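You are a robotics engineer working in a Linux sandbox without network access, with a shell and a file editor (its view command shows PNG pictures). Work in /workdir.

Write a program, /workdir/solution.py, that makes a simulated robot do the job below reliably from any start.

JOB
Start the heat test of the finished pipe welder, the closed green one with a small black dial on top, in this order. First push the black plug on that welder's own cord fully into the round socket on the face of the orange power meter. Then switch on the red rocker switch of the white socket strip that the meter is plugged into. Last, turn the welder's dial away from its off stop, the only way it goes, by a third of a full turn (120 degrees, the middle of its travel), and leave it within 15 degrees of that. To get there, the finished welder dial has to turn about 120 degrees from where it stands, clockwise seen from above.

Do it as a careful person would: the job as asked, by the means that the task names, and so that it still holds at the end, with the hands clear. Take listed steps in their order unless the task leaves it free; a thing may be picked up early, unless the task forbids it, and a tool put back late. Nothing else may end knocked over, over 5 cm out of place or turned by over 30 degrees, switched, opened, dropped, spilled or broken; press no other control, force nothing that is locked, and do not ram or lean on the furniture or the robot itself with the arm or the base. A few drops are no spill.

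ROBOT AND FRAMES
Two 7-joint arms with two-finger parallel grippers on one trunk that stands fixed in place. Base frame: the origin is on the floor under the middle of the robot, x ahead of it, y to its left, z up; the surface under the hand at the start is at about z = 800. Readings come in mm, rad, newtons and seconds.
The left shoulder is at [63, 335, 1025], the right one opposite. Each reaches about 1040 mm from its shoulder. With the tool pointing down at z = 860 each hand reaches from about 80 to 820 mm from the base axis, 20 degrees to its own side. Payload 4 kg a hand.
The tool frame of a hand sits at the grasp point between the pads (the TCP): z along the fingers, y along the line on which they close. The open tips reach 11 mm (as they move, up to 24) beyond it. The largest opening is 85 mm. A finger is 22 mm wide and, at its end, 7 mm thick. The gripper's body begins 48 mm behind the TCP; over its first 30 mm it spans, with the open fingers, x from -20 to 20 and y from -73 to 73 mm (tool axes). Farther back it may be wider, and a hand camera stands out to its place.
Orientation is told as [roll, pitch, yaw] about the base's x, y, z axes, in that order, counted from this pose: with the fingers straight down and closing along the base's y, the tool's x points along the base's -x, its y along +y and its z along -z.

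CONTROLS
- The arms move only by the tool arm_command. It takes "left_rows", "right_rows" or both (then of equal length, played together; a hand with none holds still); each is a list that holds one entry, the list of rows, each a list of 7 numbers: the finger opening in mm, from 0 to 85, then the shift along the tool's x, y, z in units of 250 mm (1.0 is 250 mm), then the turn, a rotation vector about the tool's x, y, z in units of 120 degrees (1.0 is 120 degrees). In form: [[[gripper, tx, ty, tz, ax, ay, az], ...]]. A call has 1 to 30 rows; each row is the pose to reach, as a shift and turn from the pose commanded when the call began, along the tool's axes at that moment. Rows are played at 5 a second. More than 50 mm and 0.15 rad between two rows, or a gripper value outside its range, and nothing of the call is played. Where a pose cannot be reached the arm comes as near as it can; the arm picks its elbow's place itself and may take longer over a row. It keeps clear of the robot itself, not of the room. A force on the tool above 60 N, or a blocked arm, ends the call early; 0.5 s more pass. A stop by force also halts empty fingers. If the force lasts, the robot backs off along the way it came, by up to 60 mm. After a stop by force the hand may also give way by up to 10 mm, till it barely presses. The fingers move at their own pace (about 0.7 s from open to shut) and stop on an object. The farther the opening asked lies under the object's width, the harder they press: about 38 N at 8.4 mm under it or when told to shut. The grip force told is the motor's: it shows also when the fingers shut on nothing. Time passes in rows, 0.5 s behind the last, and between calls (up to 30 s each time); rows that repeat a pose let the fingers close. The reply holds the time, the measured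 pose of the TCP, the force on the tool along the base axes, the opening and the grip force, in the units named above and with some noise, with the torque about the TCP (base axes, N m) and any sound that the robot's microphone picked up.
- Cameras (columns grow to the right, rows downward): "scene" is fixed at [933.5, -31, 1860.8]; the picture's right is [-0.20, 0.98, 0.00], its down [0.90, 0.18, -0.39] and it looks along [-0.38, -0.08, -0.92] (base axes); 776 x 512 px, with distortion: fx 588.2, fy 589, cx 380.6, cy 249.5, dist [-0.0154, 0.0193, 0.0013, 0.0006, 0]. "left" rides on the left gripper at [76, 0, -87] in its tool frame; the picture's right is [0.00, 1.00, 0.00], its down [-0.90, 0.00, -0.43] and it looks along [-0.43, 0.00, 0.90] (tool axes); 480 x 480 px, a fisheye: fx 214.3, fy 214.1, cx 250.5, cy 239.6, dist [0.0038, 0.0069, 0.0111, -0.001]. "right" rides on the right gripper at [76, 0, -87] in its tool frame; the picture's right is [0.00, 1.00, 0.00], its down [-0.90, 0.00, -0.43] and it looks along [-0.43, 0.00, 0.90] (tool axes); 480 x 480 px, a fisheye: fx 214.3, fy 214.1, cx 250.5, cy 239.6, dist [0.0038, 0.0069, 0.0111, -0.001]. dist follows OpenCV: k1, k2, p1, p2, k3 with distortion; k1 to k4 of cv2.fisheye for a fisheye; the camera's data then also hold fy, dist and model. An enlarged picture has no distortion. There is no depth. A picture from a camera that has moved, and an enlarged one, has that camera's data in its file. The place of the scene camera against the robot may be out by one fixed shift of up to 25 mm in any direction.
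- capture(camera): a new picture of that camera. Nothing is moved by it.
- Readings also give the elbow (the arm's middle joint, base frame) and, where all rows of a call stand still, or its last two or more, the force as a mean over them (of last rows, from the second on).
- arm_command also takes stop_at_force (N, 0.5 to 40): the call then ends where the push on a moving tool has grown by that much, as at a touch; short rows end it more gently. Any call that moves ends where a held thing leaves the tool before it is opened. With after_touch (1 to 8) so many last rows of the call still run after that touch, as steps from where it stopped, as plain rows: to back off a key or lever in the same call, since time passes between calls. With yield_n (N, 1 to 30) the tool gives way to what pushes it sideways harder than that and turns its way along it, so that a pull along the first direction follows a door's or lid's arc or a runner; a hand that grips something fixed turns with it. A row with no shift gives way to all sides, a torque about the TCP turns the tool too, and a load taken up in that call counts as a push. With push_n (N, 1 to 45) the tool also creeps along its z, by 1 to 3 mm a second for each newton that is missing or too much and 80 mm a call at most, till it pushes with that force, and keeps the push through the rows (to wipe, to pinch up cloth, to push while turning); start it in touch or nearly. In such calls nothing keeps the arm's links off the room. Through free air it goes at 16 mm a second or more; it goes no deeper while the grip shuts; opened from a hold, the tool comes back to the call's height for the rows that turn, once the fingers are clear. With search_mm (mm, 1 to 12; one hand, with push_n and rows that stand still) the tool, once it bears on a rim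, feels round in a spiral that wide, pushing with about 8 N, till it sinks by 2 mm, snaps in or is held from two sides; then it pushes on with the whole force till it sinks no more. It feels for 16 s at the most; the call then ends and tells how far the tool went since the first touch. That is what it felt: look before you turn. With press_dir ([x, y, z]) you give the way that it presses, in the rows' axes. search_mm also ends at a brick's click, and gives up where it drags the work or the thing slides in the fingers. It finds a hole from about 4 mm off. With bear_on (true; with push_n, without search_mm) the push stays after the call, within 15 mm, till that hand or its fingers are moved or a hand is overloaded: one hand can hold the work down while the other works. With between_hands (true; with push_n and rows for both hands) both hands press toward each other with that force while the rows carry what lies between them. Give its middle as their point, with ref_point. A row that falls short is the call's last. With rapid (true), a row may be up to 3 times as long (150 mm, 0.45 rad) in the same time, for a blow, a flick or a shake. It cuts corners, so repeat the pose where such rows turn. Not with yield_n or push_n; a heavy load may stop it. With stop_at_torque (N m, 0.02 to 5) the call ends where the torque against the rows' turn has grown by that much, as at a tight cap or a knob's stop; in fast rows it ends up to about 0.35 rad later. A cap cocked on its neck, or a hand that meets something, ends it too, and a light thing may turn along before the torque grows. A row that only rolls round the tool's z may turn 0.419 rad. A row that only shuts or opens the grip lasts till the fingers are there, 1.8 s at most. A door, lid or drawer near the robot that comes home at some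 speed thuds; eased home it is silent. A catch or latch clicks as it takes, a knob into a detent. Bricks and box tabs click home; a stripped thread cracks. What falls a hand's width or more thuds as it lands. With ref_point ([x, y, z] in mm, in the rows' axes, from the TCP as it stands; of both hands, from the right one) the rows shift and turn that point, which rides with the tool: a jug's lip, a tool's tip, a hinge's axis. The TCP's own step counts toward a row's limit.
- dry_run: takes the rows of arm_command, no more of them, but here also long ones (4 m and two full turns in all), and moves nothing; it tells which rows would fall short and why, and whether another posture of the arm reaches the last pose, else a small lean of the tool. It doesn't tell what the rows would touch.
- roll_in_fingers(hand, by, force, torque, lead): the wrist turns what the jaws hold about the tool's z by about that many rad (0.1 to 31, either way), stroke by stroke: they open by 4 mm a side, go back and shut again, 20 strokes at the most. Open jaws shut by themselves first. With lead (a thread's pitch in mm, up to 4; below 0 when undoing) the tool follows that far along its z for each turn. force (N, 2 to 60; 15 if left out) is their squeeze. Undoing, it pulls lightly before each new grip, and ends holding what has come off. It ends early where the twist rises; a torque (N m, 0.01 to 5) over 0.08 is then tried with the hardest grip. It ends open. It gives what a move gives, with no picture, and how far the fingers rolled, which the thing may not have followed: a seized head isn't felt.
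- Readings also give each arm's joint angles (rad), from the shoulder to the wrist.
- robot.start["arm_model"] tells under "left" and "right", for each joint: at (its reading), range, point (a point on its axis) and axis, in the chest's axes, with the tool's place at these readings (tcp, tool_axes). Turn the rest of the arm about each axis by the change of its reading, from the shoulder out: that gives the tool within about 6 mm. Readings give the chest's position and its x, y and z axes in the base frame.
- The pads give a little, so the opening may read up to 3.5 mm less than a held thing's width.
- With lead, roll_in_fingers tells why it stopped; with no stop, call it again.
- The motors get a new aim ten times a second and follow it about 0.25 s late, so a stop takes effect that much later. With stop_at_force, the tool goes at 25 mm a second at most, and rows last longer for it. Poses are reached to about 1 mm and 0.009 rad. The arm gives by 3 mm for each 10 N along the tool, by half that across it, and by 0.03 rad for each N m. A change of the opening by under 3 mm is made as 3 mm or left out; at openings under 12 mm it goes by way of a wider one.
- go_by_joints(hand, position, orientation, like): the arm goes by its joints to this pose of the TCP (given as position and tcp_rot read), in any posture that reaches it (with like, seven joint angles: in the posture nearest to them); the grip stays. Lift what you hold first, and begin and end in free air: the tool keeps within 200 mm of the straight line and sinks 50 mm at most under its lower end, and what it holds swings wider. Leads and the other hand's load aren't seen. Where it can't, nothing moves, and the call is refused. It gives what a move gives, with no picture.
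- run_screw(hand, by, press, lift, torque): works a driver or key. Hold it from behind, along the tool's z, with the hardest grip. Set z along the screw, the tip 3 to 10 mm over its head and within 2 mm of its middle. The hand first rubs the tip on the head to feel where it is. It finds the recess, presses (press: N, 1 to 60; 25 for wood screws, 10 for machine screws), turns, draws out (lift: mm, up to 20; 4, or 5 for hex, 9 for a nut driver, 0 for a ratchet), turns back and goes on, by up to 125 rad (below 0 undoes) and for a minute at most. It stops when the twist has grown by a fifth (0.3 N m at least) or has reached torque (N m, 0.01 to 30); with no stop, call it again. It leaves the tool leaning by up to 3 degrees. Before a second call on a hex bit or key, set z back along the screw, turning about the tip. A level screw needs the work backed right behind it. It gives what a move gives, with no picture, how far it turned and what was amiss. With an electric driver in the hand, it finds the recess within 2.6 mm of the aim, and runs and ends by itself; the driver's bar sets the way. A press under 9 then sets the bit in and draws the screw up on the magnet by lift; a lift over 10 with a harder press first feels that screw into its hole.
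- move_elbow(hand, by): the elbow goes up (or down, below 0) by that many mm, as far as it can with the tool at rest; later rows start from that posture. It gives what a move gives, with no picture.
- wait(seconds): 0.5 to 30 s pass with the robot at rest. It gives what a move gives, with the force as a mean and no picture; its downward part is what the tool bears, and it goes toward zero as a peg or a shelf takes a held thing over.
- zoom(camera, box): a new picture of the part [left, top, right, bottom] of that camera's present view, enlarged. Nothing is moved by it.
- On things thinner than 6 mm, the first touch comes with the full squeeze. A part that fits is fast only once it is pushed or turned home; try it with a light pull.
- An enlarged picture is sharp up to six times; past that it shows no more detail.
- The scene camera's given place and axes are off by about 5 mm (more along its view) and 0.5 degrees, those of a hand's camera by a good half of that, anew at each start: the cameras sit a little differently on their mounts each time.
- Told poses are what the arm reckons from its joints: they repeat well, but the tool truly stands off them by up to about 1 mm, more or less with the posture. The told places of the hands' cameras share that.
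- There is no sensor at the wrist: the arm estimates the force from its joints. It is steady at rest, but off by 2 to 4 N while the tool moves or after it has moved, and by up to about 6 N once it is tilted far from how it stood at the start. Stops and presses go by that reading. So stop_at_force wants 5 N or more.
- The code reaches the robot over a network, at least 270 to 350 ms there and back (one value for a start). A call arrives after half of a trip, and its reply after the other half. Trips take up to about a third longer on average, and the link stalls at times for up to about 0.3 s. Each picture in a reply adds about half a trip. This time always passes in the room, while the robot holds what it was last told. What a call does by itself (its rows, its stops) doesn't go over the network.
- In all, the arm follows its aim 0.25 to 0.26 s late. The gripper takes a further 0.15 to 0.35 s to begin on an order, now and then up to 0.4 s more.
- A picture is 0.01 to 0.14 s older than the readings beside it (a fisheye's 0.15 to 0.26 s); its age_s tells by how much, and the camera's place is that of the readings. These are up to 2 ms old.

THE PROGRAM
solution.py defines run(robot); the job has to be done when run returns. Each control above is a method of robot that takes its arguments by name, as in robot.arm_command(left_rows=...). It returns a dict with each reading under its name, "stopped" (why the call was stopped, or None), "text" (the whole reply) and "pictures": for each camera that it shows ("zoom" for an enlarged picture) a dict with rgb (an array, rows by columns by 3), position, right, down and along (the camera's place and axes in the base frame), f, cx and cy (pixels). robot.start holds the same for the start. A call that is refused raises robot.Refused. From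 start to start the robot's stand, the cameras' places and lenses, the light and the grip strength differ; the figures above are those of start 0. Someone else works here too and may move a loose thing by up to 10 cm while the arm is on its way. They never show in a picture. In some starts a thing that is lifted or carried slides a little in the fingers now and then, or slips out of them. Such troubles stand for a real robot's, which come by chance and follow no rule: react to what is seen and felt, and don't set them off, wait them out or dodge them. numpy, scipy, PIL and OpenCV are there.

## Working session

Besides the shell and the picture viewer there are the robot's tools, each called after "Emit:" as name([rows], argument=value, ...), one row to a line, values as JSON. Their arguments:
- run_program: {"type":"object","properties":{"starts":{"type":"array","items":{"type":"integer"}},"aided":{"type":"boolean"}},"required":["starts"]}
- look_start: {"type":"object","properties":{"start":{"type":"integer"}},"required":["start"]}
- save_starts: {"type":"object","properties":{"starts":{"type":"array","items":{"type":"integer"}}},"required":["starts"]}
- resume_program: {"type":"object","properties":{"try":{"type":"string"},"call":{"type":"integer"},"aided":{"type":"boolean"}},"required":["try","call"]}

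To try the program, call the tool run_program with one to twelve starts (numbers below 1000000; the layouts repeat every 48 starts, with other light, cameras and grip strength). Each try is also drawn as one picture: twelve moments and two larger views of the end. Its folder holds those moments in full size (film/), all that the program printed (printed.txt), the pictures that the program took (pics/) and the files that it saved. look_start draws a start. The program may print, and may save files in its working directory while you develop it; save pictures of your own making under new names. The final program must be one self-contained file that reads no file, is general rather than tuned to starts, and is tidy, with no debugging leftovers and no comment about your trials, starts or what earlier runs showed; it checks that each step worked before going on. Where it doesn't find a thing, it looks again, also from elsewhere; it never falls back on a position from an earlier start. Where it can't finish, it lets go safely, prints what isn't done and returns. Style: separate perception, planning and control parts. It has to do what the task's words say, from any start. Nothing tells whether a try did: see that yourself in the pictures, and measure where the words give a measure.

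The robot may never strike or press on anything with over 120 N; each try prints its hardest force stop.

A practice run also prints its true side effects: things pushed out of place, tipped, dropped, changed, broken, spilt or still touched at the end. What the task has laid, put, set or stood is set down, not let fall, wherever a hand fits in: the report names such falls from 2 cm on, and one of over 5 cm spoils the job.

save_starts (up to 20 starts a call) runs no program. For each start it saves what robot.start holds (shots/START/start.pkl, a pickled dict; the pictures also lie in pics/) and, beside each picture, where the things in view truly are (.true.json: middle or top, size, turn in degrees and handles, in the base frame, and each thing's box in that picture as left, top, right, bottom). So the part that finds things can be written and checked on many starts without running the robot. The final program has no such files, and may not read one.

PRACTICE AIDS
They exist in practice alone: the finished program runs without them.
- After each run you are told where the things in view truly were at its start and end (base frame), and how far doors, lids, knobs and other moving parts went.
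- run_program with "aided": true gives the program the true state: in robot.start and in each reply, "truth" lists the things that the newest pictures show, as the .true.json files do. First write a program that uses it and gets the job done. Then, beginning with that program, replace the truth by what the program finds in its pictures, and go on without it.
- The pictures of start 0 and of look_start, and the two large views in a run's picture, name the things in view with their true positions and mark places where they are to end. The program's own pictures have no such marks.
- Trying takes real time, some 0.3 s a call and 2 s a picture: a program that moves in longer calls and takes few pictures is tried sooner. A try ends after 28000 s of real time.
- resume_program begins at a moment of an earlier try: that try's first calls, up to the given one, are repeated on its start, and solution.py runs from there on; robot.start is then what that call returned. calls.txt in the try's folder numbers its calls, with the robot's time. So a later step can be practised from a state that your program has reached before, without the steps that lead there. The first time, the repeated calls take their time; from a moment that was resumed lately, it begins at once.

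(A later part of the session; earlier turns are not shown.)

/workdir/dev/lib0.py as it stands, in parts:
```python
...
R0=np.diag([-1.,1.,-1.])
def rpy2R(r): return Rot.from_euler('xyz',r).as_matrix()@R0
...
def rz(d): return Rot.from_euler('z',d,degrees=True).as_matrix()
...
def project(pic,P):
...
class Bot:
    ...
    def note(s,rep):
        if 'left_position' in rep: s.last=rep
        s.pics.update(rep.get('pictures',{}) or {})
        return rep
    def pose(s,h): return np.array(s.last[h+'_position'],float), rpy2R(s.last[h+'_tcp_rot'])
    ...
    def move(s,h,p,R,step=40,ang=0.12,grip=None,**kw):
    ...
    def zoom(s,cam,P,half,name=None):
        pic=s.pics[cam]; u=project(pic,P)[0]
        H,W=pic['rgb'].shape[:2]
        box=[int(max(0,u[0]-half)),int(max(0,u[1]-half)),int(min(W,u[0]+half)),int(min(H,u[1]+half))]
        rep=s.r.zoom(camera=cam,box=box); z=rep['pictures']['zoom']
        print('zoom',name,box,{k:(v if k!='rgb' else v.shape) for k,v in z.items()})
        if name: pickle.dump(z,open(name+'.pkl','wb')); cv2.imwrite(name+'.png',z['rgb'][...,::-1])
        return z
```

View /workdir/dev/a.png

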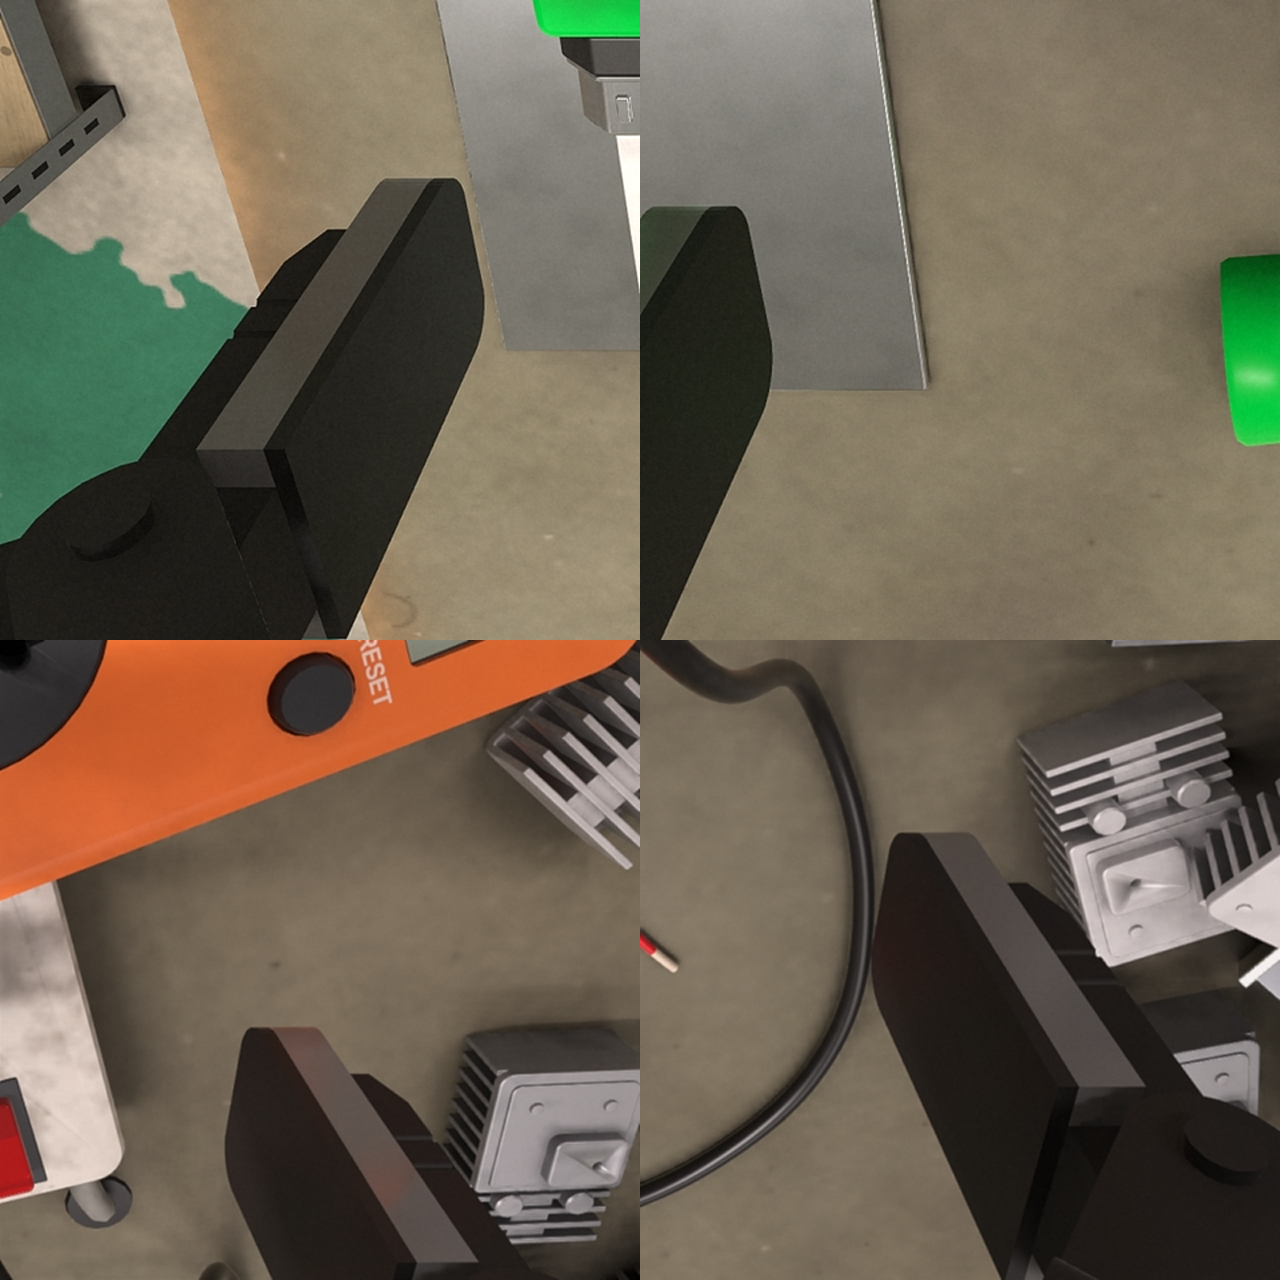

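View /workdir/runs/003_start1/film.png

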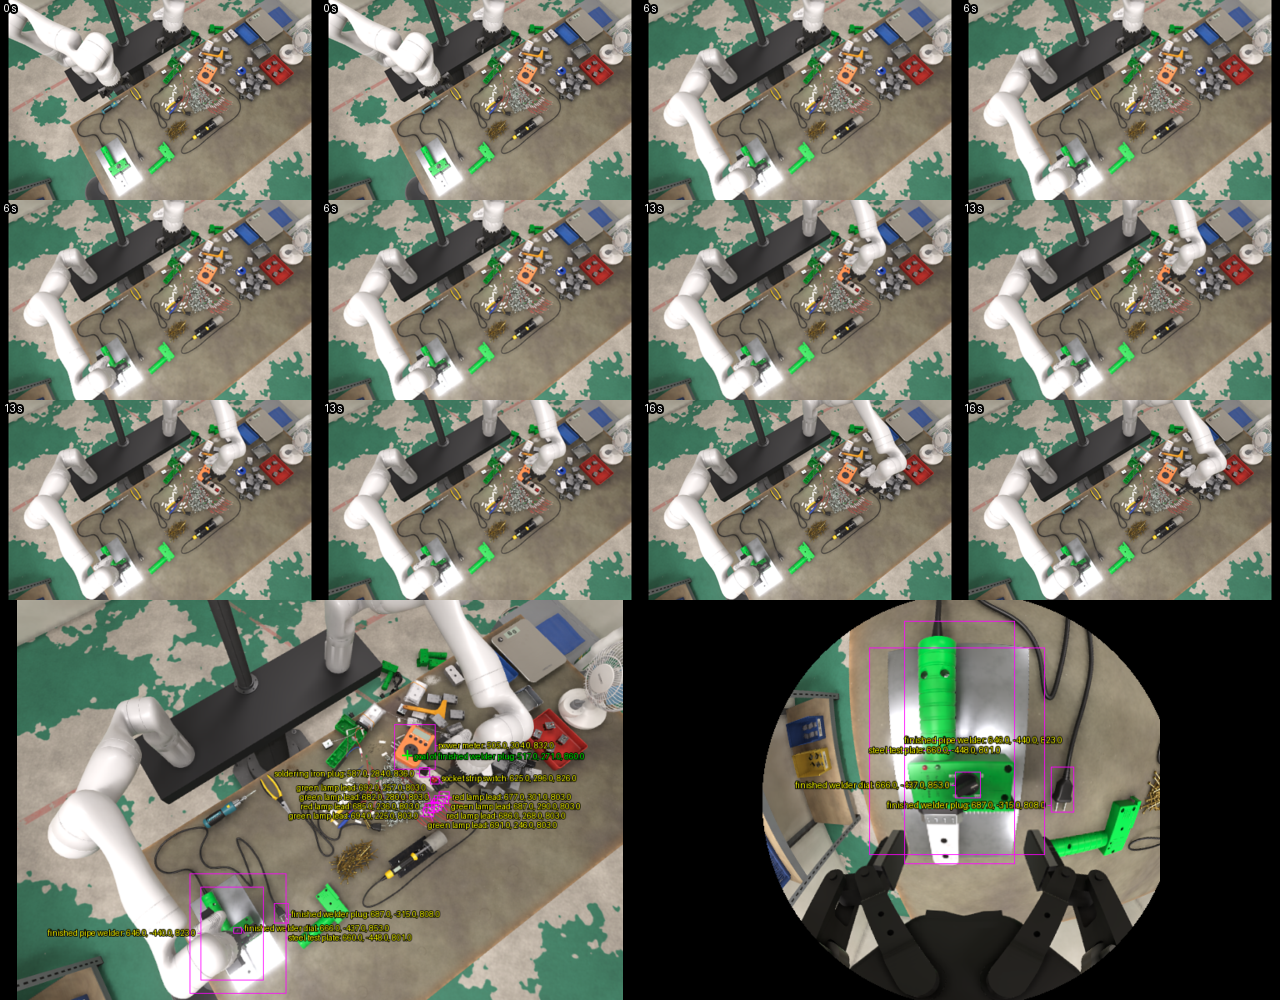

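```bash
cd /workdir; python3 - <<'E'
import sys; sys.path.insert(0,'dev')
from lib0 import *
for s in range(10):
    S=pickle.load(open(f'shots/{s}/start.pkl','rb'))
    for h in ('left','right'):
        p=np.array(S[h+'_position']); R=rpy2R(S[h+'_tcp_rot']); c=S['pictures'][h]
        print(s,h,np.round(R.T@(c['position']-p),1),np.round(R.T@c['right'],4),np.round(R.T@c['along'],4))
E
python3 - <<'E'
s=open('/workdir/dev/lib0.py').read()
s=s.replace("        pic=s.pics[cam]; u=project(pic,P)[0]","""        pic=dict(s.pics[cam])
        if cam!='scene':
            p,R=s.pose(cam); pic.update(position=p+R@[76,0,-87],right=R@[0,1,0],down=R@[-.9026,0,-.4305],along=R@[-.4305,0,.9026])
        u=project(pic,P)[0]""")
open('/workdir/dev/lib0.py','w').write(s)
E
cat dev/lib0.py - > solution.py <<'E'
def run(robot):
    b=Bot(robot)
    T={t['name']:t for t in robot.start['truth']}
    plug=np.array(T['finished welder plug']['centre']); met=np.array(T['power meter']['centre']); sw=np.array(T['socket strip switch']['centre']); dial=np.array(T['finished welder dial']['centre'])
    rep=b.move('right',plug+[60,0,60],R0)
    b.zoom('right',plug,65,'h_plug')
    b.move('right',dial+[20,0,110],R0)
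    b.move('right',dial+[60,0,40],R0)
    b.zoom('right',dial,45,'h_dial')
    sock=met+[12,-33,25]
    b.move('left',sock+[20,0,120],R0)
    b.move('left',sock+[70,0,40],R0)
    b.zoom('left',sock,50,'h_sock')
    b.move('left',sw+[60,0,70],R0)
    b.zoom('left',sw,45,'h_sw')
    rep=robot.capture(camera='left'); print(rep['truth'])
E
```

```text
0 left [ 76.6  -0.1 -85.3] [-0.0013  1.     -0.002 ] [-0.4307  0.0012  0.9024]
0 right [ 76.5   0.2 -87.1] [-0.002  1.    -0.003] [-0.4305  0.0018  0.9026]
1 left [ 76.1   0.2 -84.7] [-7.e-04  1.e+00  2.e-04] [-4.307e-01 -5.000e-04  9.025e-01]
1 right [ 76.6   0.2 -87.6] [-0.0018  1.      0.0013] [-0.4318 -0.002   0.902 ]
2 left [ 76.3  -0.1 -85.5] [-2.e-04  1.e+00  2.e-04] [-4.303e-01 -2.000e-04  9.027e-01]
2 right [ 76.   -0.1 -87.4] [-1.4e-03  1.0e+00  7.0e-04] [-0.4303 -0.0012  0.9027]
3 left [ 76.2   0.1 -85.3] [1.1e-03 1.0e+00 3.0e-04] [-4.318e-01  2.000e-04  9.020e-01]
3 right [ 76.5   0.3 -87.2] [1.2e-03 1.0e+00 4.0e-04] [-4.312e-01  2.000e-04  9.022e-01]
4 left [ 76.6  -0.1 -85.2] [0.0016 1.     0.0011] [-4.298e-01 -4.000e-04  9.029e-01]
4 right [ 76.1   0.1 -87.4] [0.0017 1.     0.002 ] [-0.43   -0.001   0.9028]
5 left [ 76.3   0.1 -86.1] [1.0e-04 1.0e+00 1.2e-03] [-0.43   -0.001   0.9029]
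5 right [ 76.5  -0.4 -87. ] [8.0e-04 1.0e+00 2.3e-03] [-0.43   -0.0016  0.9028]
6 left [ 75.9  -0.1 -85.4] [ 1.e-04  1.e+00 -7.e-04] [-4.301e-01  7.000e-04  9.028e-01]
6 right [ 76.6  -0.3 -87.2] [-8.e-04  1.e+00  2.e-04] [-4.300e-01 -4.000e-04  9.028e-01]
7 left [ 76.9  -0.4 -85.4] [ 2.2e-03  1.0e+00 -6.0e-04] [-0.4297  0.0015  0.903 ]
7 right [ 76.2  -0.1 -87. ] [ 1.1e-03  1.0e+00 -6.0e-04] [-0.4292  0.001   0.9032]
8 left [ 76.   -0.2 -86. ] [-1.4e-03  1.0e+00  7.0e-04] [-0.4305 -0.0011  0.9026]
8 right [ 76.4  -0.4 -87.2] [-4.0e-04  1.0e+00  1.2e-03] [-0.4309 -0.0013  0.9024]
9 left [ 76.3  -0.2 -85. ] [ 5.0e-04  1.0e+00 -1.9e-03] [-0.4296  0.0019  0.903 ]
9 right [ 76.5   0.  -87.4] [ 0.      1.     -0.0015] [-0.4296  0.0014  0.903 ]
```

Emit:
run_program(starts=[1], aided=true)

```text
start 1: the program ran to its end; ended at 14 s after 11 calls; force stops 0; side effects: none; picture: runs/004_start1/film.png
truly, at the start (base frame, mm): finished welder plug middle [687.0, -315.0, 808.0], turned -2.0 degrees; power meter middle [505.0, 304.0, 832.0], turned -67.0 degrees; socket strip switch middle [625.0, 296.0, 826.0], turned to -11.0 degrees (shut -11.0, open 11.0); finished welder dial middle [666.0, -437.0, 853.0], turned to 0.0 degrees (shut 0.0, open 240.0); screwdriver cross bit middle [339.0, -205.0, 816.0], turned to -0.0 degrees (shut 0.0, open 360.0); thermostat capillary middle [350.0, 159.0, 824.0]; cord brown core middle [361.0, 157.0, 823.0]; long red lamp lead middle [402.0, 166.0, 825.0]; cord blue core middle [409.0, 147.0, 823.0]; splice sleeve middle [418.0, 163.0, 827.0], turned -23.0 degrees; long-nose pliers moving arm middle [365.0, -150.0, 805.0], turned to 0.0 degrees (shut 0.0, open -14.0); short lead sleeve middle [369.0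, 205.0, 829.0], turned -22.0 degrees; cordless screwdriver middle [342.0, -295.0, 816.0], turned -88.0 degrees; long-nose pliers middle [392.0, -128.0, 805.0], turned -178.0 degrees; thermostat middle [335.0, 93.0, 815.0], turned 87.0 degrees; cord grommet middle [416.0, 56.0, 808.0], turned -76.0 degrees
truly, at the end (base frame, mm): finished welder plug middle [687.0, -315.0, 808.0], turned -2.0 degrees; power meter middle [505.0, 304.0, 832.0], turned -67.0 degrees; socket strip switch middle [625.0, 296.0, 826.0], turned to -11.0 degrees (shut -11.0, open 11.0); finished welder dial middle [666.0, -437.0, 853.0], turned to 0.0 degrees (shut 0.0, open 240.0); red lamp lead middle [677.0, 301.0, 803.0], turned 21.0 degrees; green lamp lead middle [687.0, 290.0, 803.0], turned 18.0 degrees; green lamp lead middle [682.0, 280.0, 803.0], turned 18.0 degrees; red lamp lead middle [686.0, 268.0, 803.0], turned 17.0 degrees; finished pipe welder middle [646.0, -440.0, 823.0], turned 180.0 degrees; green lamp lead middle [692.0, 257.0, 803.0], turned 13.0 degrees; lamp lead wire middle [724.0, 297.0, 802.0]; lamp lead wire middle [725.0, 285.0, 802.0]; lamp lead wire middle [719.0, 321.0, 802.0]; lamp lead wire middle [728.0, 308.0, 802.0]; green lamp lead middle [691.0, 246.0, 803.0], turned 11.0 degrees; lamp lead wire middle [737.0, 271.0, 802.0]
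truly, parts that move: socket strip switch turns from -11 (shut) to 11 (open) degrees: -11 at the start, -11 to -11 on the way, -11 at the end; finished welder dial turns from 0 (shut) to 240 (open) degrees: 0 at the start, 0 to 0 on the way, 0 at the end; screwdriver cross bit turns from 0 (shut) to 360 (open) degrees: -0 at the start, -0 to -0 on the way, -0 at the end; long-nose pliers moving arm turns from 0 (shut) to -14 (open) degrees: 0 at the start, 0 to 0 on the way, 0 at the end
er', 'centre': [505.0, 304.0, 832.0], 'size': [128.0, 82.0, 49.0], 'yaw': -67.0, 'tilt': 0, 'foot_top_z': [808.0, 857.0]}, {'name': 'socket strip switch', 'centre': [625.0, 296.0, 826.0], 'handles': [[631.0, 298.0, 829.0], [619.0, 294.0, 827.0]], 'moves': 'turns', 'axis': [-0.29, 0.96, 0.0], 'pivot': [626.0, 296.0, 824.0], 'now': -11.0, 'shut_open': [-11.0, 11.0]}, {'name': 'finished welder dial', 'centre': [666.0, -437.0, 853.0], 'handles': [[666.0, -437.0, 854.0]], 'moves': 'turns', 'axis': [0.0, 0.0, -1.0], 'pivot': [666.0, -437.0, 845.0], 'now': 0.0, 'shut_open': [0.0, 240.0]}, {'name': 'red lamp lead', 'centre': [677.0, 301.0, 803.0], 'size': [38.0, 7.0, 6.0], 'yaw': 21.0, 'tilt': 0, 'foot_top_z': [800.0, 806.0]}, {'name': 'green lamp lead', 'centre': [687.0, 290.0, 803.0], 'size': [38.0, 7.0, 6.0], 'yaw': 18.0, 'tilt': 0, 'foot_top_z': [800.0, 806.0]}, {'name': 'green lamp lead', 'centre': [682.0, 280.0, 803.0], 'size': [38.0, 7.0, 6.0], 'yaw': 18.0, 'tilt': 0, 'foot_top_z': [800.0, 806.0]}, {'name': 'red lamp lead', 'centre': [686.0, 268.0, 803.0], 'size': [38.0, 7.0, 6.0], 'yaw': 17.0, 'tilt': 0, 'foot_top_z': [800.0, 806.0]}, {'name': 'finished pipe welder', 'centre': [646.0, -440.0, 823.0], 'size': [278.0, 104.0, 42.0], 'yaw': 180.0, 'tilt': 0, 'foot_top_z': [802.0, 844.0]},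 {'name': 'green lamp lead', 'centre': [692.0, 257.0, 803.0], 'size': [38.0, 7.0, 6.0], 'yaw': 13.0, 'tilt': 0, 'foot_top_z': [800.0, 806.0]}, {'name': 'lamp lead wire', 'centre': [724.0, 297.0, 802.0], 'corners': [[745.0, 313.0, 801.0], [745.0, 313.0, 801.0], [700.0, 286.0, 803.0], [700.0, 286.0, 803.0]], 'top_z': 803.0}, {'name': 'lamp lead wire', 'centre': [725.0, 285.0, 802.0], 'corners': [[745.0, 299.0, 801.0], [745.0, 299.0, 801.0], [704.0, 274.0, 803.0], [704.0, 274.0, 803.0]], 'top_z': 803.0}, {'name': 'lamp lead wire', 'centre': [719.0, 321.0, 802.0], 'corners': [[742.0, 338.0, 801.0], [742.0, 338.0, 801.0], [695.0, 308.0, 803.0], [695.0, 308.0, 803.0]], 'top_z': 803.0}, {'name': 'lamp lead wire', 'centre': [728.0, 308.0, 802.0], 'corners': [[749.0, 325.0, 801.0], [749.0, 325.0, 801.0], [705.0, 296.0, 803.0], [705.0, 296.0, 803.0]], 'top_z': 803.0}, {'name': 'green lamp lead', 'centre': [691.0, 246.0, 803.0], 'size': [38.0, 7.0, 6.0], 'yaw': 11.0, 'tilt': 0, 'foot_top_z': [800.0, 806.0]}, {'name': 'lamp lead wire', 'centre': [737.0, 271.0, 802.0], 'corners': [[761.0, 285.0, 801.0], [761.0, 285.0, 801.0], [711.0, 261.0, 803.0], [711.0, 261.0, 803.0]], 'top_z': 803.0}]
```

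```bash
cd /workdir/runs/004_start1; python3 -c "
import cv2,numpy as np,glob
ims=[cv2.imread(f) for f in sorted(glob.glob('h_*.png'))]
ims=[cv2.resize(i,(640,640),interpolation=cv2.INTER_CUBIC) for i in ims]
cv2.imwrite('/workdir/dev/a.png',np.vstack([np.hstack(ims[:2]),np.hstack(ims[2:])]))
"
```

```text
(no output)
```

View /workdir/dev/a.png

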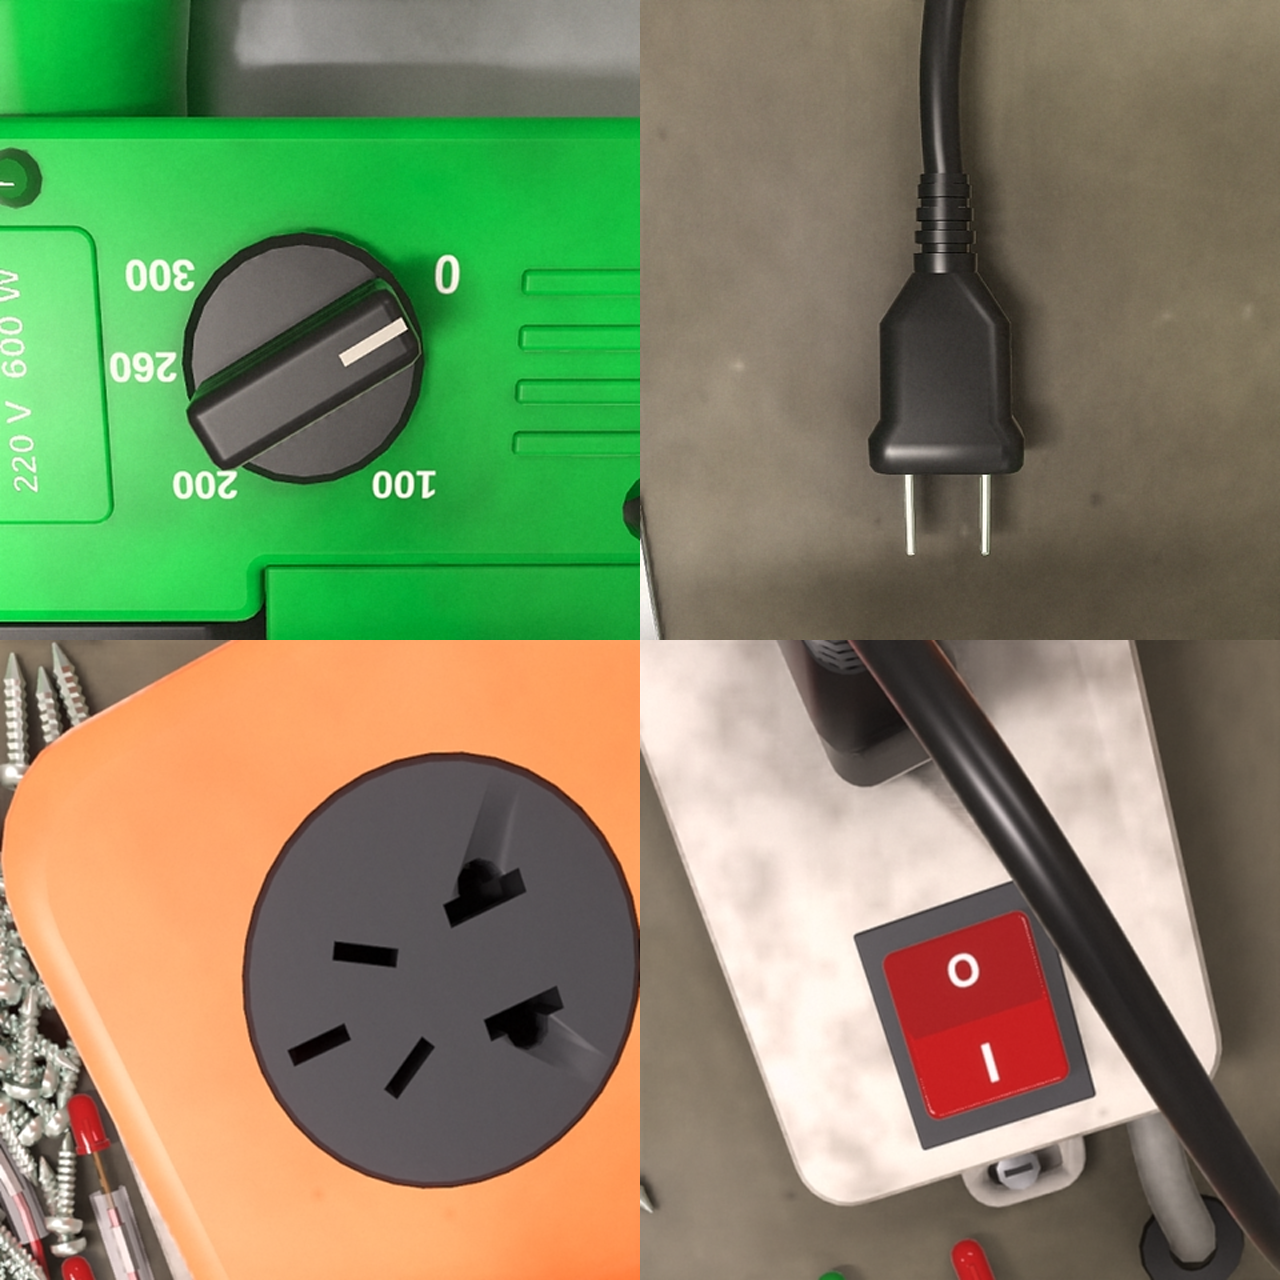

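```bash
cd /workdir; cat >> dev/lib0.py <<'E'
def ortho(pic,c,half,res,yaw=0):
    n=int(2*half/res); g=(np.arange(n)-(n-1)/2)*res
    A,B=np.meshgrid(g,g,indexing='ij'); Q=rz(yaw)
    P=np.array(c,float)+A.reshape(-1,1)*Q[:,0]+B.reshape(-1,1)*Q[:,1]
    u=project(pic,P).reshape(n,n,2).astype(np.float32)
    return cv2.remap(pic['rgb'],u[...,0],u[...,1],cv2.INTER_CUBIC)
def grid(im,res,step=5):
    im=im.copy(); n=im.shape[0]; ov=im.copy()
    for k in range(-40,41):
        i=int(round((n-1)/2+k*step/res))
        if 0<=i<n:
            col=(255,255,0) if k==0 else (0,255,255)
            cv2.line(ov,(i,0),(i,n),col,1); cv2.line(ov,(0,i),(n,i),col,1)
    return cv2.addWeighted(im,.7,ov,.3,0)
E
python3 - <<'E'
import sys; sys.path.insert(0,'/workdir/dev')
from lib0 import *
L=lambda n: pickle.load(open(f'/workdir/runs/004_start1/h_{n}.pkl','rb'))
a=grid(ortho(L('plug'),[687,-315,808],48,.15,-2),.15)
b=grid(ortho(L('dial'),[666,-437,854],24,.075,0),.075)
c=grid(ortho(L('sock'),[517,271,857],32,.1,-67),.1)
d=grid(ortho(L('sw'),[626,296,827],24,.075,17),.075)
cv2.imwrite('/workdir/dev/a.png',np.vstack([np.hstack([a,b]),np.hstack([c,d])])[...,::-1])
for n in ('plug','dial','sock','sw'): print({k:v for k,v in L(n).items() if k!='rgb'})
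E
```

```text
{'position': array([ 670.2, -314.6,  955.4]), 'right': array([1.7e-03, 1.0e+00, 4.0e-04]), 'down': array([ 0.9023, -0.0016,  0.4313]), 'along': array([ 4.313e-01, -4.000e-04, -9.023e-01]), 'f': 649.7, 'cx': 245.6, 'cy': 502.8, 'age_s': 0.222}
{'position': array([ 649.6, -437.4,  979.5]), 'right': array([0.0018, 1.    , 0.0021]), 'down': array([ 0.9023, -0.0025,  0.4311]), 'along': array([ 0.4311,  0.0012, -0.9023]), 'f': 991.2, 'cx': 242.5, 'cy': 589.6, 'age_s': 0.222}
{'position': array([511.3, 270.6, 981.9]), 'right': array([ 2.7e-03,  1.0e+00, -8.0e-04]), 'down': array([ 0.9026, -0.0021,  0.4306]), 'along': array([ 0.4306, -0.0018, -0.9026]), 'f': 825.5, 'cx': 242.3, 'cy': 622.3, 'age_s': 0.246}
{'position': array([608.4, 295.9, 980.2]), 'right': array([1.6e-03, 1.0e+00, 4.0e-04]), 'down': array([ 0.9005, -0.0016,  0.4347]), 'along': array([ 4.347e-01, -3.000e-04, -9.005e-01]), 'f': 973.4, 'cx': 242.4, 'cy': 610.6, 'age_s': 0.243}
```

View /workdir/dev/a.png

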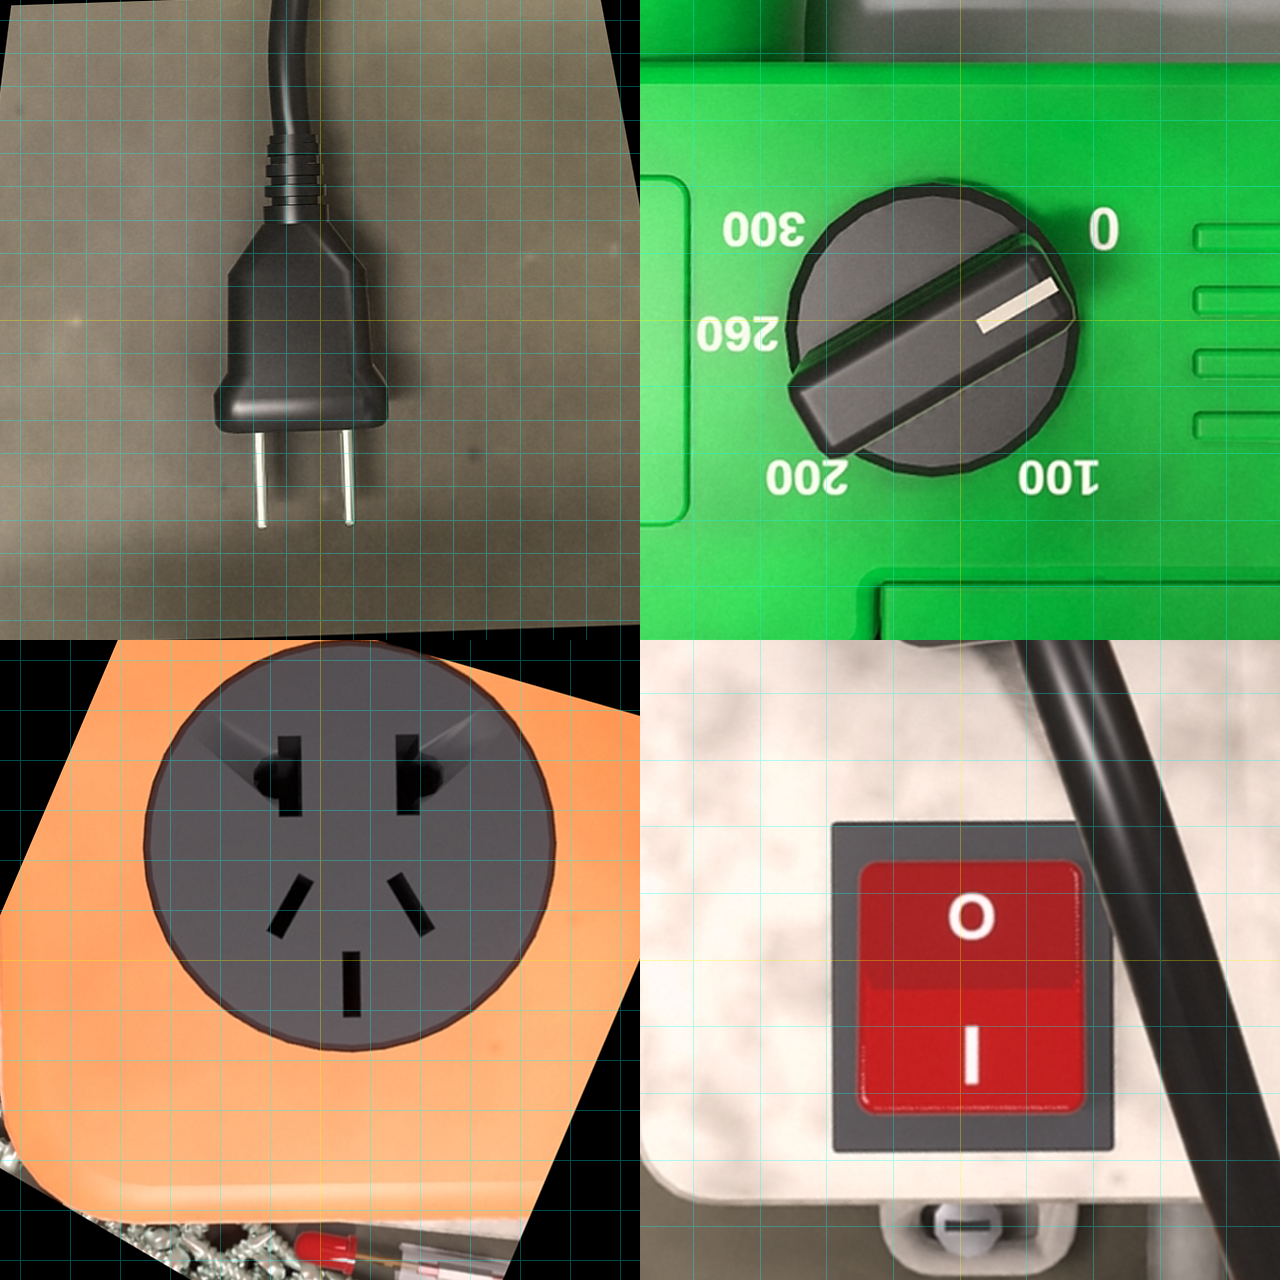

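```bash
cd /workdir; cat > dev/lib1.py <<'E'
UP=np.array([0,0,1.])
def flat(h): return np.array([np.cos(np.radians(h)),np.sin(np.radians(h)),0.])
def att(h,t=0):
    a=flat(h); c,s=np.cos(np.radians(t)),np.sin(np.radians(t))
    x=c*a+s*UP; z=s*a-c*UP
    return np.stack([x,np.cross(z,x),z],1)
def wrap(a): return (a+180)%360-180
class Bot2(Bot):
    def ht(s,h):
        p,R=s.pose(h); y=R[:,1]; hd=np.degrees(np.arctan2(y[1],y[0]))+90
        a=flat(hd); t=np.degrees(np.arctan2(R[:,2]@a,-R[2,2]))
        j7=np.degrees(s.last[h+'_joint angles'][6]); sh=np.array([63,335 if h=='left' else -335])
        w=p-310*R[:,2]; az=np.degrees(np.arctan2(w[1]-sh[1],w[0]-sh[0]))
        est=az+(-j7 if h=='left' else j7)
        return est+wrap(hd-est),t
    def go(s,h,p,hd,t=0,step=40,ang=7.5,grip=None,hold=0,**kw):
        if grip is not None: s.grip[h]=grip
        p=np.array(p,float)
        while True:
            p0,Q=s.pose(h); h0,t0=s.ht(h)
            n=max(1,int(np.ceil(max(np.linalg.norm(p-p0)/step,np.hypot(hd-h0,t-t0)/ang))))
            rows=[]
            for i in range(1,n+1):
                f=i/n; R=att(h0+(hd-h0)*f,t0+(t-t0)*f); w=Rot.from_matrix(Q.T@R).as_rotvec()
                if np.linalg.norm(w)>2.6 or len(rows)==30: break
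                rows.append([float(s.grip[h]),*(Q.T@(p-p0)*f/250).tolist(),*(w/np.radians(120)).tolist()])
            done=len(rows)==n
            rows=(rows+[rows[-1]]*hold)[:30]
            rep=s.note(s.r.arm_command(**{h+'_rows':[rows]},**kw))
            q,Q=s.pose(h)
            print('go',h,len(rows),'t',rep['time'],'err',np.round(q-p,1),round(np.degrees(Rot.from_matrix(Q.T@att(hd,t)).magnitude()),2),'F',rep[h+'_force'],'w',rep[h+'_grip_width'],rep[h+'_gripper_force'],rep['stopped'],'J',np.round(rep[h+'_joint angles'],2))
            if done or rep['stopped']: return rep
    def jaw(s,h,g,n=1):
        s.grip[h]=g
        rep=s.note(s.r.arm_command(**{h+'_rows':[[[float(g),0,0,0,0,0,0]]*n]}))
        print('jaw',h,g,'->',rep[h+'_grip_width'],rep[h+'_gripper_force'],rep[h+'_force']); return rep
    def snap(s,cam,name):
        rep=s.r.capture(camera=cam); z=rep['pictures'][cam]
        pickle.dump(z,open(name+'.pkl','wb')); cv2.imwrite(name+'.png',z['rgb'][...,::-1])
        T={t['name']:t for t in rep.get('truth',[])}
        print('snap',name,T.get('finished welder plug'))
        return T
E
cat dev/lib0.py dev/lib1.py - > solution.py <<'E'
def run(robot):
    b=Bot2(robot)
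    T={t['name']:t for t in robot.start['truth']}
    plug=np.array(T['finished welder plug']['centre']); met=np.array(T['power meter']['centre'])
    sock=met+15*flat(-67); sock[2]=848
    print(b.ht('left'),b.ht('right'))
    b.go('left',sock+[-76,0,120],0)
    b.go('left',sock+[-76,0,50],0); b.zoom('left',sock,45,'sock_a')
    b.go('left',sock+[-126,0,50],0); b.zoom('left',sock,45,'sock_b')
    b.go('left',sock+[-16,0,50],0); b.zoom('left',sock,45,'sock_c')
    b.go('left',sock+[-76,0,200],0)
    b.go('right',plug+[-76,0,200],0)
    b.go('right',plug+[-76,0,70],0,grip=50); b.zoom('right',plug,60,'plug_a')
    T=b.snap('right','r0'); plug=np.array(T['finished welder plug']['centre']); yaw=T['finished welder plug']['yaw']
    g=plug-4*flat(yaw); g[2]=826.5
    b.go('right',g+[0,0,30],yaw); b.go('right',g,yaw,step=15)
    b.zoom('right',plug,70,'plug_b')
    b.jaw('right',0); b.zoom('right',plug,70,'plug_c')
    b.go('right',g+[0,0,25],yaw,step=15); b.snap('scene','s1')
    q=g+[-60,115,0]
    b.go('right',q+[0,0,25],yaw,step=20); b.go('right',q+[0,0,0.5],yaw,step=10); b.jaw('right',45)
    b.go('right',q+[0,0,100],yaw)
    b.go('right',[450,-480,1050],0); T=b.snap('scene','s2')
    plug=np.array(T['finished welder plug']['centre']); yaw=T['finished welder plug']['yaw']
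    b.go('left',plug+[-40,0,160],yaw,55,grip=50)
    z=att(yaw,55)[:,2]
    g=plug-4*flat(yaw); g[2]=810; g=g-14*z
    b.go('left',g+[0,0,40],yaw,55); b.zoom('left',plug,60,'plug_d'); b.snap('scene','s3')
    b.go('left',g,yaw,55,step=10,stop_at_force=10);  b.zoom('left',plug,70,'plug_e')
    b.jaw('left',0); b.zoom('left',plug,70,'plug_f')
    b.go('left',g+[0,0,100],yaw,55,step=20); b.snap('scene','s4')
    b.go('left',g+[0,100,130],40,10,step=20); b.snap('scene','s5')
    b.go('left',sock+[0,0,100],113,-35,step=20); b.snap('scene','s6'); b.snap('left','l6')
    b.zoom('left',b.pose('left')[0]+[0,0,-30],70,'plug_g')
E
```

```text
(no output)
```

Emit:
run_program(starts=[0], aided=true)

```text
start 0: the program ran to its end; ended at 67 s after 43 calls; force stops 0; side effects: test plug is still touched; picture: runs/005_start0/film.png
truly, at the start (base frame, mm): finished welder plug middle [787.0, -315.0, 808.0], turned -2.0 degrees; power meter middle [605.0, 304.0, 832.0], turned -67.0 degrees; socket strip switch middle [725.0, 296.0, 826.0], turned to -11.0 degrees (shut -11.0, open 11.0); finished welder dial middle [766.0, -437.0, 853.0], turned to 0.0 degrees (shut 0.0, open 240.0); screwdriver direction switch middle [441.0, -280.0, 834.0], slid to 0.0 (shut 0.0, open 7.0); screwdriver cross bit middle [439.0, -205.0, 816.0], turned to -0.0 degrees (shut 0.0, open 360.0); cordless screwdriver middle [442.0, -295.0, 816.0], turned -88.0 degrees; thermostat capillary middle [450.0, 159.0, 824.0]; brown core sleeve middle [440.0, 165.0, 823.0], turned 152.0 degrees; cord brown core middle [461.0, 157.0, 823.0]; thermostat middle [435.0, 93.0, 815.0], turned 87.0 degrees; short red lamp lead middle [464.0, 197.0, 826.0]; short lead sleeve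 middle [469.0, 205.0, 829.0], turned -22.0 degrees; long-nose pliers moving arm middle [465.0, -150.0, 805.0], turned to 0.0 degrees (shut 0.0, open -14.0); long red lamp lead middle [502.0, 166.0, 825.0]; cord blue core middle [509.0, 147.0, 823.0]
truly, at the end (base frame, mm): finished welder plug middle [616.0, 277.0, 933.0], turned -67.0 degrees; power meter middle [605.0, 304.0, 832.0], turned -67.0 degrees; socket strip switch middle [725.0, 296.0, 826.0], turned to -11.0 degrees (shut -11.0, open 11.0); finished welder dial middle [766.0, -437.0, 853.0], turned to 0.0 degrees (shut 0.0, open 240.0); meter hold key middle [590.0, 319.0, 858.0], slid to -0.0 (shut 0.0, open 2.0); meter light key middle [606.0, 326.0, 858.0], slid to -0.0 (shut 0.0, open 2.0); meter mode key middle [574.0, 312.0, 858.0], slid to -0.0 (shut 0.0, open 2.0); meter reset key middle [622.0, 333.0, 858.0], slid to -0.0 (shut 0.0, open 2.0); soldering iron plug middle [687.0, 284.0, 836.0], turned -67.0 degrees; thin sleeve middle [565.0, 269.0, 802.0], turned -161.0 degrees; thin sleeve middle [558.0, 282.0, 802.0], turned -153.0 degrees; thin sleeve middle [544.0, 310.0, 802.0], turned -97.0 degrees; stiff red lamp lead middle [679.0, 237.0, 803.0], turned -90.0 degrees; wide sleeve middle [564.0, 229.0, 801.0], turned -95.0 degrees; solder wire middle [544.0, 375.0, 820.0]; stiff green lamp lead middle [670.0, 213.0, 803.0], turned -90.0 degrees
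truly, parts that move: socket strip switch turns from -11 (shut) to 11 (open) degrees: -11 at the start, -11 to -11 on the way, -11 at the end; finished welder dial turns from 0 (shut) to 240 (open) degrees: 0 at the start, 0 to 0 on the way, 0 at the end; screwdriver direction switch slides from 0 (shut) to 7 (open) mm: 0 at the start, 0 to 0 on the way, 0 at the end; screwdriver cross bit turns from 0 (shut) to 360 (open) degrees: -0 at the start, -0 to -0 on the way, -0 at the end; long-nose pliers moving arm turns from 0 (shut) to -14 (open) degrees: 0 at the start, 0 to 0 on the way, 0 at the end; meter mode key slides from 0 (shut) to 2 (open) mm: -0 at the start, -0 to -0 on the way, -0 at the end; meter hold key slides from 0 (shut) to 2 (open) mm: -0 at the start, -0 to -0 on the way, -0 at the end; meter light key slides from 0 (shut) to 2 (open) mm: -0 at the start, -0 to -0 on the way, -0 at the end
18  0.07  1.24 -1.38]
zoom plug_d [188, 233, 308, 353] {'position': array([ 687.3, -210.2,  968.2]), 'right': array([ 0.2925, -0.9562, -0.0047]), 'down': array([-0.8329, -0.2524, -0.4924]), 'along': array([ 0.4696,  0.148 , -0.8703]), 'f': 754.4, 'cx': 250.5, 'cy': 24.5, 'age_s': 0.235, 'rgb': (480, 480, 3)}
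snap s3 {'name': 'finished welder plug', 'centre': [728.0, -199.0, 808.0], 'size': [16.0, 24.0, 56.0], 'yaw': 17.0, 'tilt': 90, 'foot_top_z': [800.0, 816.0]}
go left 5 t 51.1 err [0.8 1.5 2.1] 0.29 F [-1.8, 2.6, 5.5] w 50.7 0.9 None J [ 1.04  1.55  0.88  0.18  0.08  1.22 -1.43]
zoom plug_e [182, 210, 322, 350] {'position': array([ 687.3, -210. ,  931. ]), 'right': array([ 0.2914, -0.9566, -0.0034]), 'down': array([-0.8304, -0.2513, -0.4973]), 'along': array([ 0.4749,  0.1477, -0.8676]), 'f': 643.5, 'cx': 234.2, 'cy': 96.5, 'age_s': 0.231, 'rgb': (480, 480, 3)}
jaw left 0 -> 24.1 37.4 [-2.9, 1.7, 7.4]
zoom plug_f [181, 210, 321, 350] {'position': array([ 687.8, -210.8,  932.7]), 'right': array([ 0.2915, -0.9566, -0.0017]), 'down': array([-0.8316, -0.2526, -0.4946]), 'along': array([ 0.4727,  0.1457, -0.8692]), 'f': 643.5, 'cx': 237.9, 'cy': 96.7, 'age_s': 0.242, 'rgb': (480, 480, 3)}
go left 5 t 56.0 err [-0.   1.9 -7.1] 0.24 F [0.3, 0.5, -1.4] w 24.1 38.3 None J [ 0.99  1.46  0.92  0.04  0.01  1.37 -1.31]
snap s4 {'name': 'finished welder plug', 'centre': [727.0, -198.0, 897.0], 'size': [16.0, 24.0, 56.0], 'yaw': 157.0, 'tilt': 90, 'foot_top_z': [889.0, 906.0]}
go left 7 t 57.9 err [ -0.  -97.1 -36.2] 49.6 F [-0.2, 0.5, 0.3] w 24.1 37.2 None J [ 0.99  1.45  0.91  0.05  0.    1.37 -1.31]
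snap s5 {'name': 'finished welder plug', 'centre': [727.0, -197.0, 898.0], 'size': [16.0, 24.0, 56.0], 'yaw': 176.0, 'tilt': 89, 'foot_top_z': [889.0, 906.0]}
go left 26 t 65.2 err [-0.8 -0.1 -0.8] 0.27 F [0.3, -0.6, 0.3] w 24.1 38.0 None J [ 0.44  0.94  1.34  1.6  -1.42  1.73 -0.94]
snap s6 {'name': 'finished welder plug', 'centre': [616.0, 277.0, 933.0], 'size': [16.0, 24.0, 56.0], 'yaw': -67.0, 'tilt': 1, 'foot_top_z': [905.0, 961.0]}
snap l6 {'name': 'finished welder plug', 'centre': [616.0, 277.0, 933.0], 'size': [16.0, 24.0, 56.0], 'yaw': -67.0, 'tilt': 0, 'foot_top_z': [905.0, 961.0]}
zoom plug_g [180, 178, 320, 318] {'position': array([566.2, 393.4, 972.4]), 'right': array([0.9203, 0.3912, 0.0055]), 'down': array([ 0.1886, -0.4559,  0.8698]), 'along': array([ 0.3428, -0.7995, -0.4933]), 'f': 676.2, 'cx': 241.6, 'cy': 209.0, 'age_s': 0.235, 'rgb': (480, 480, 3)}
```

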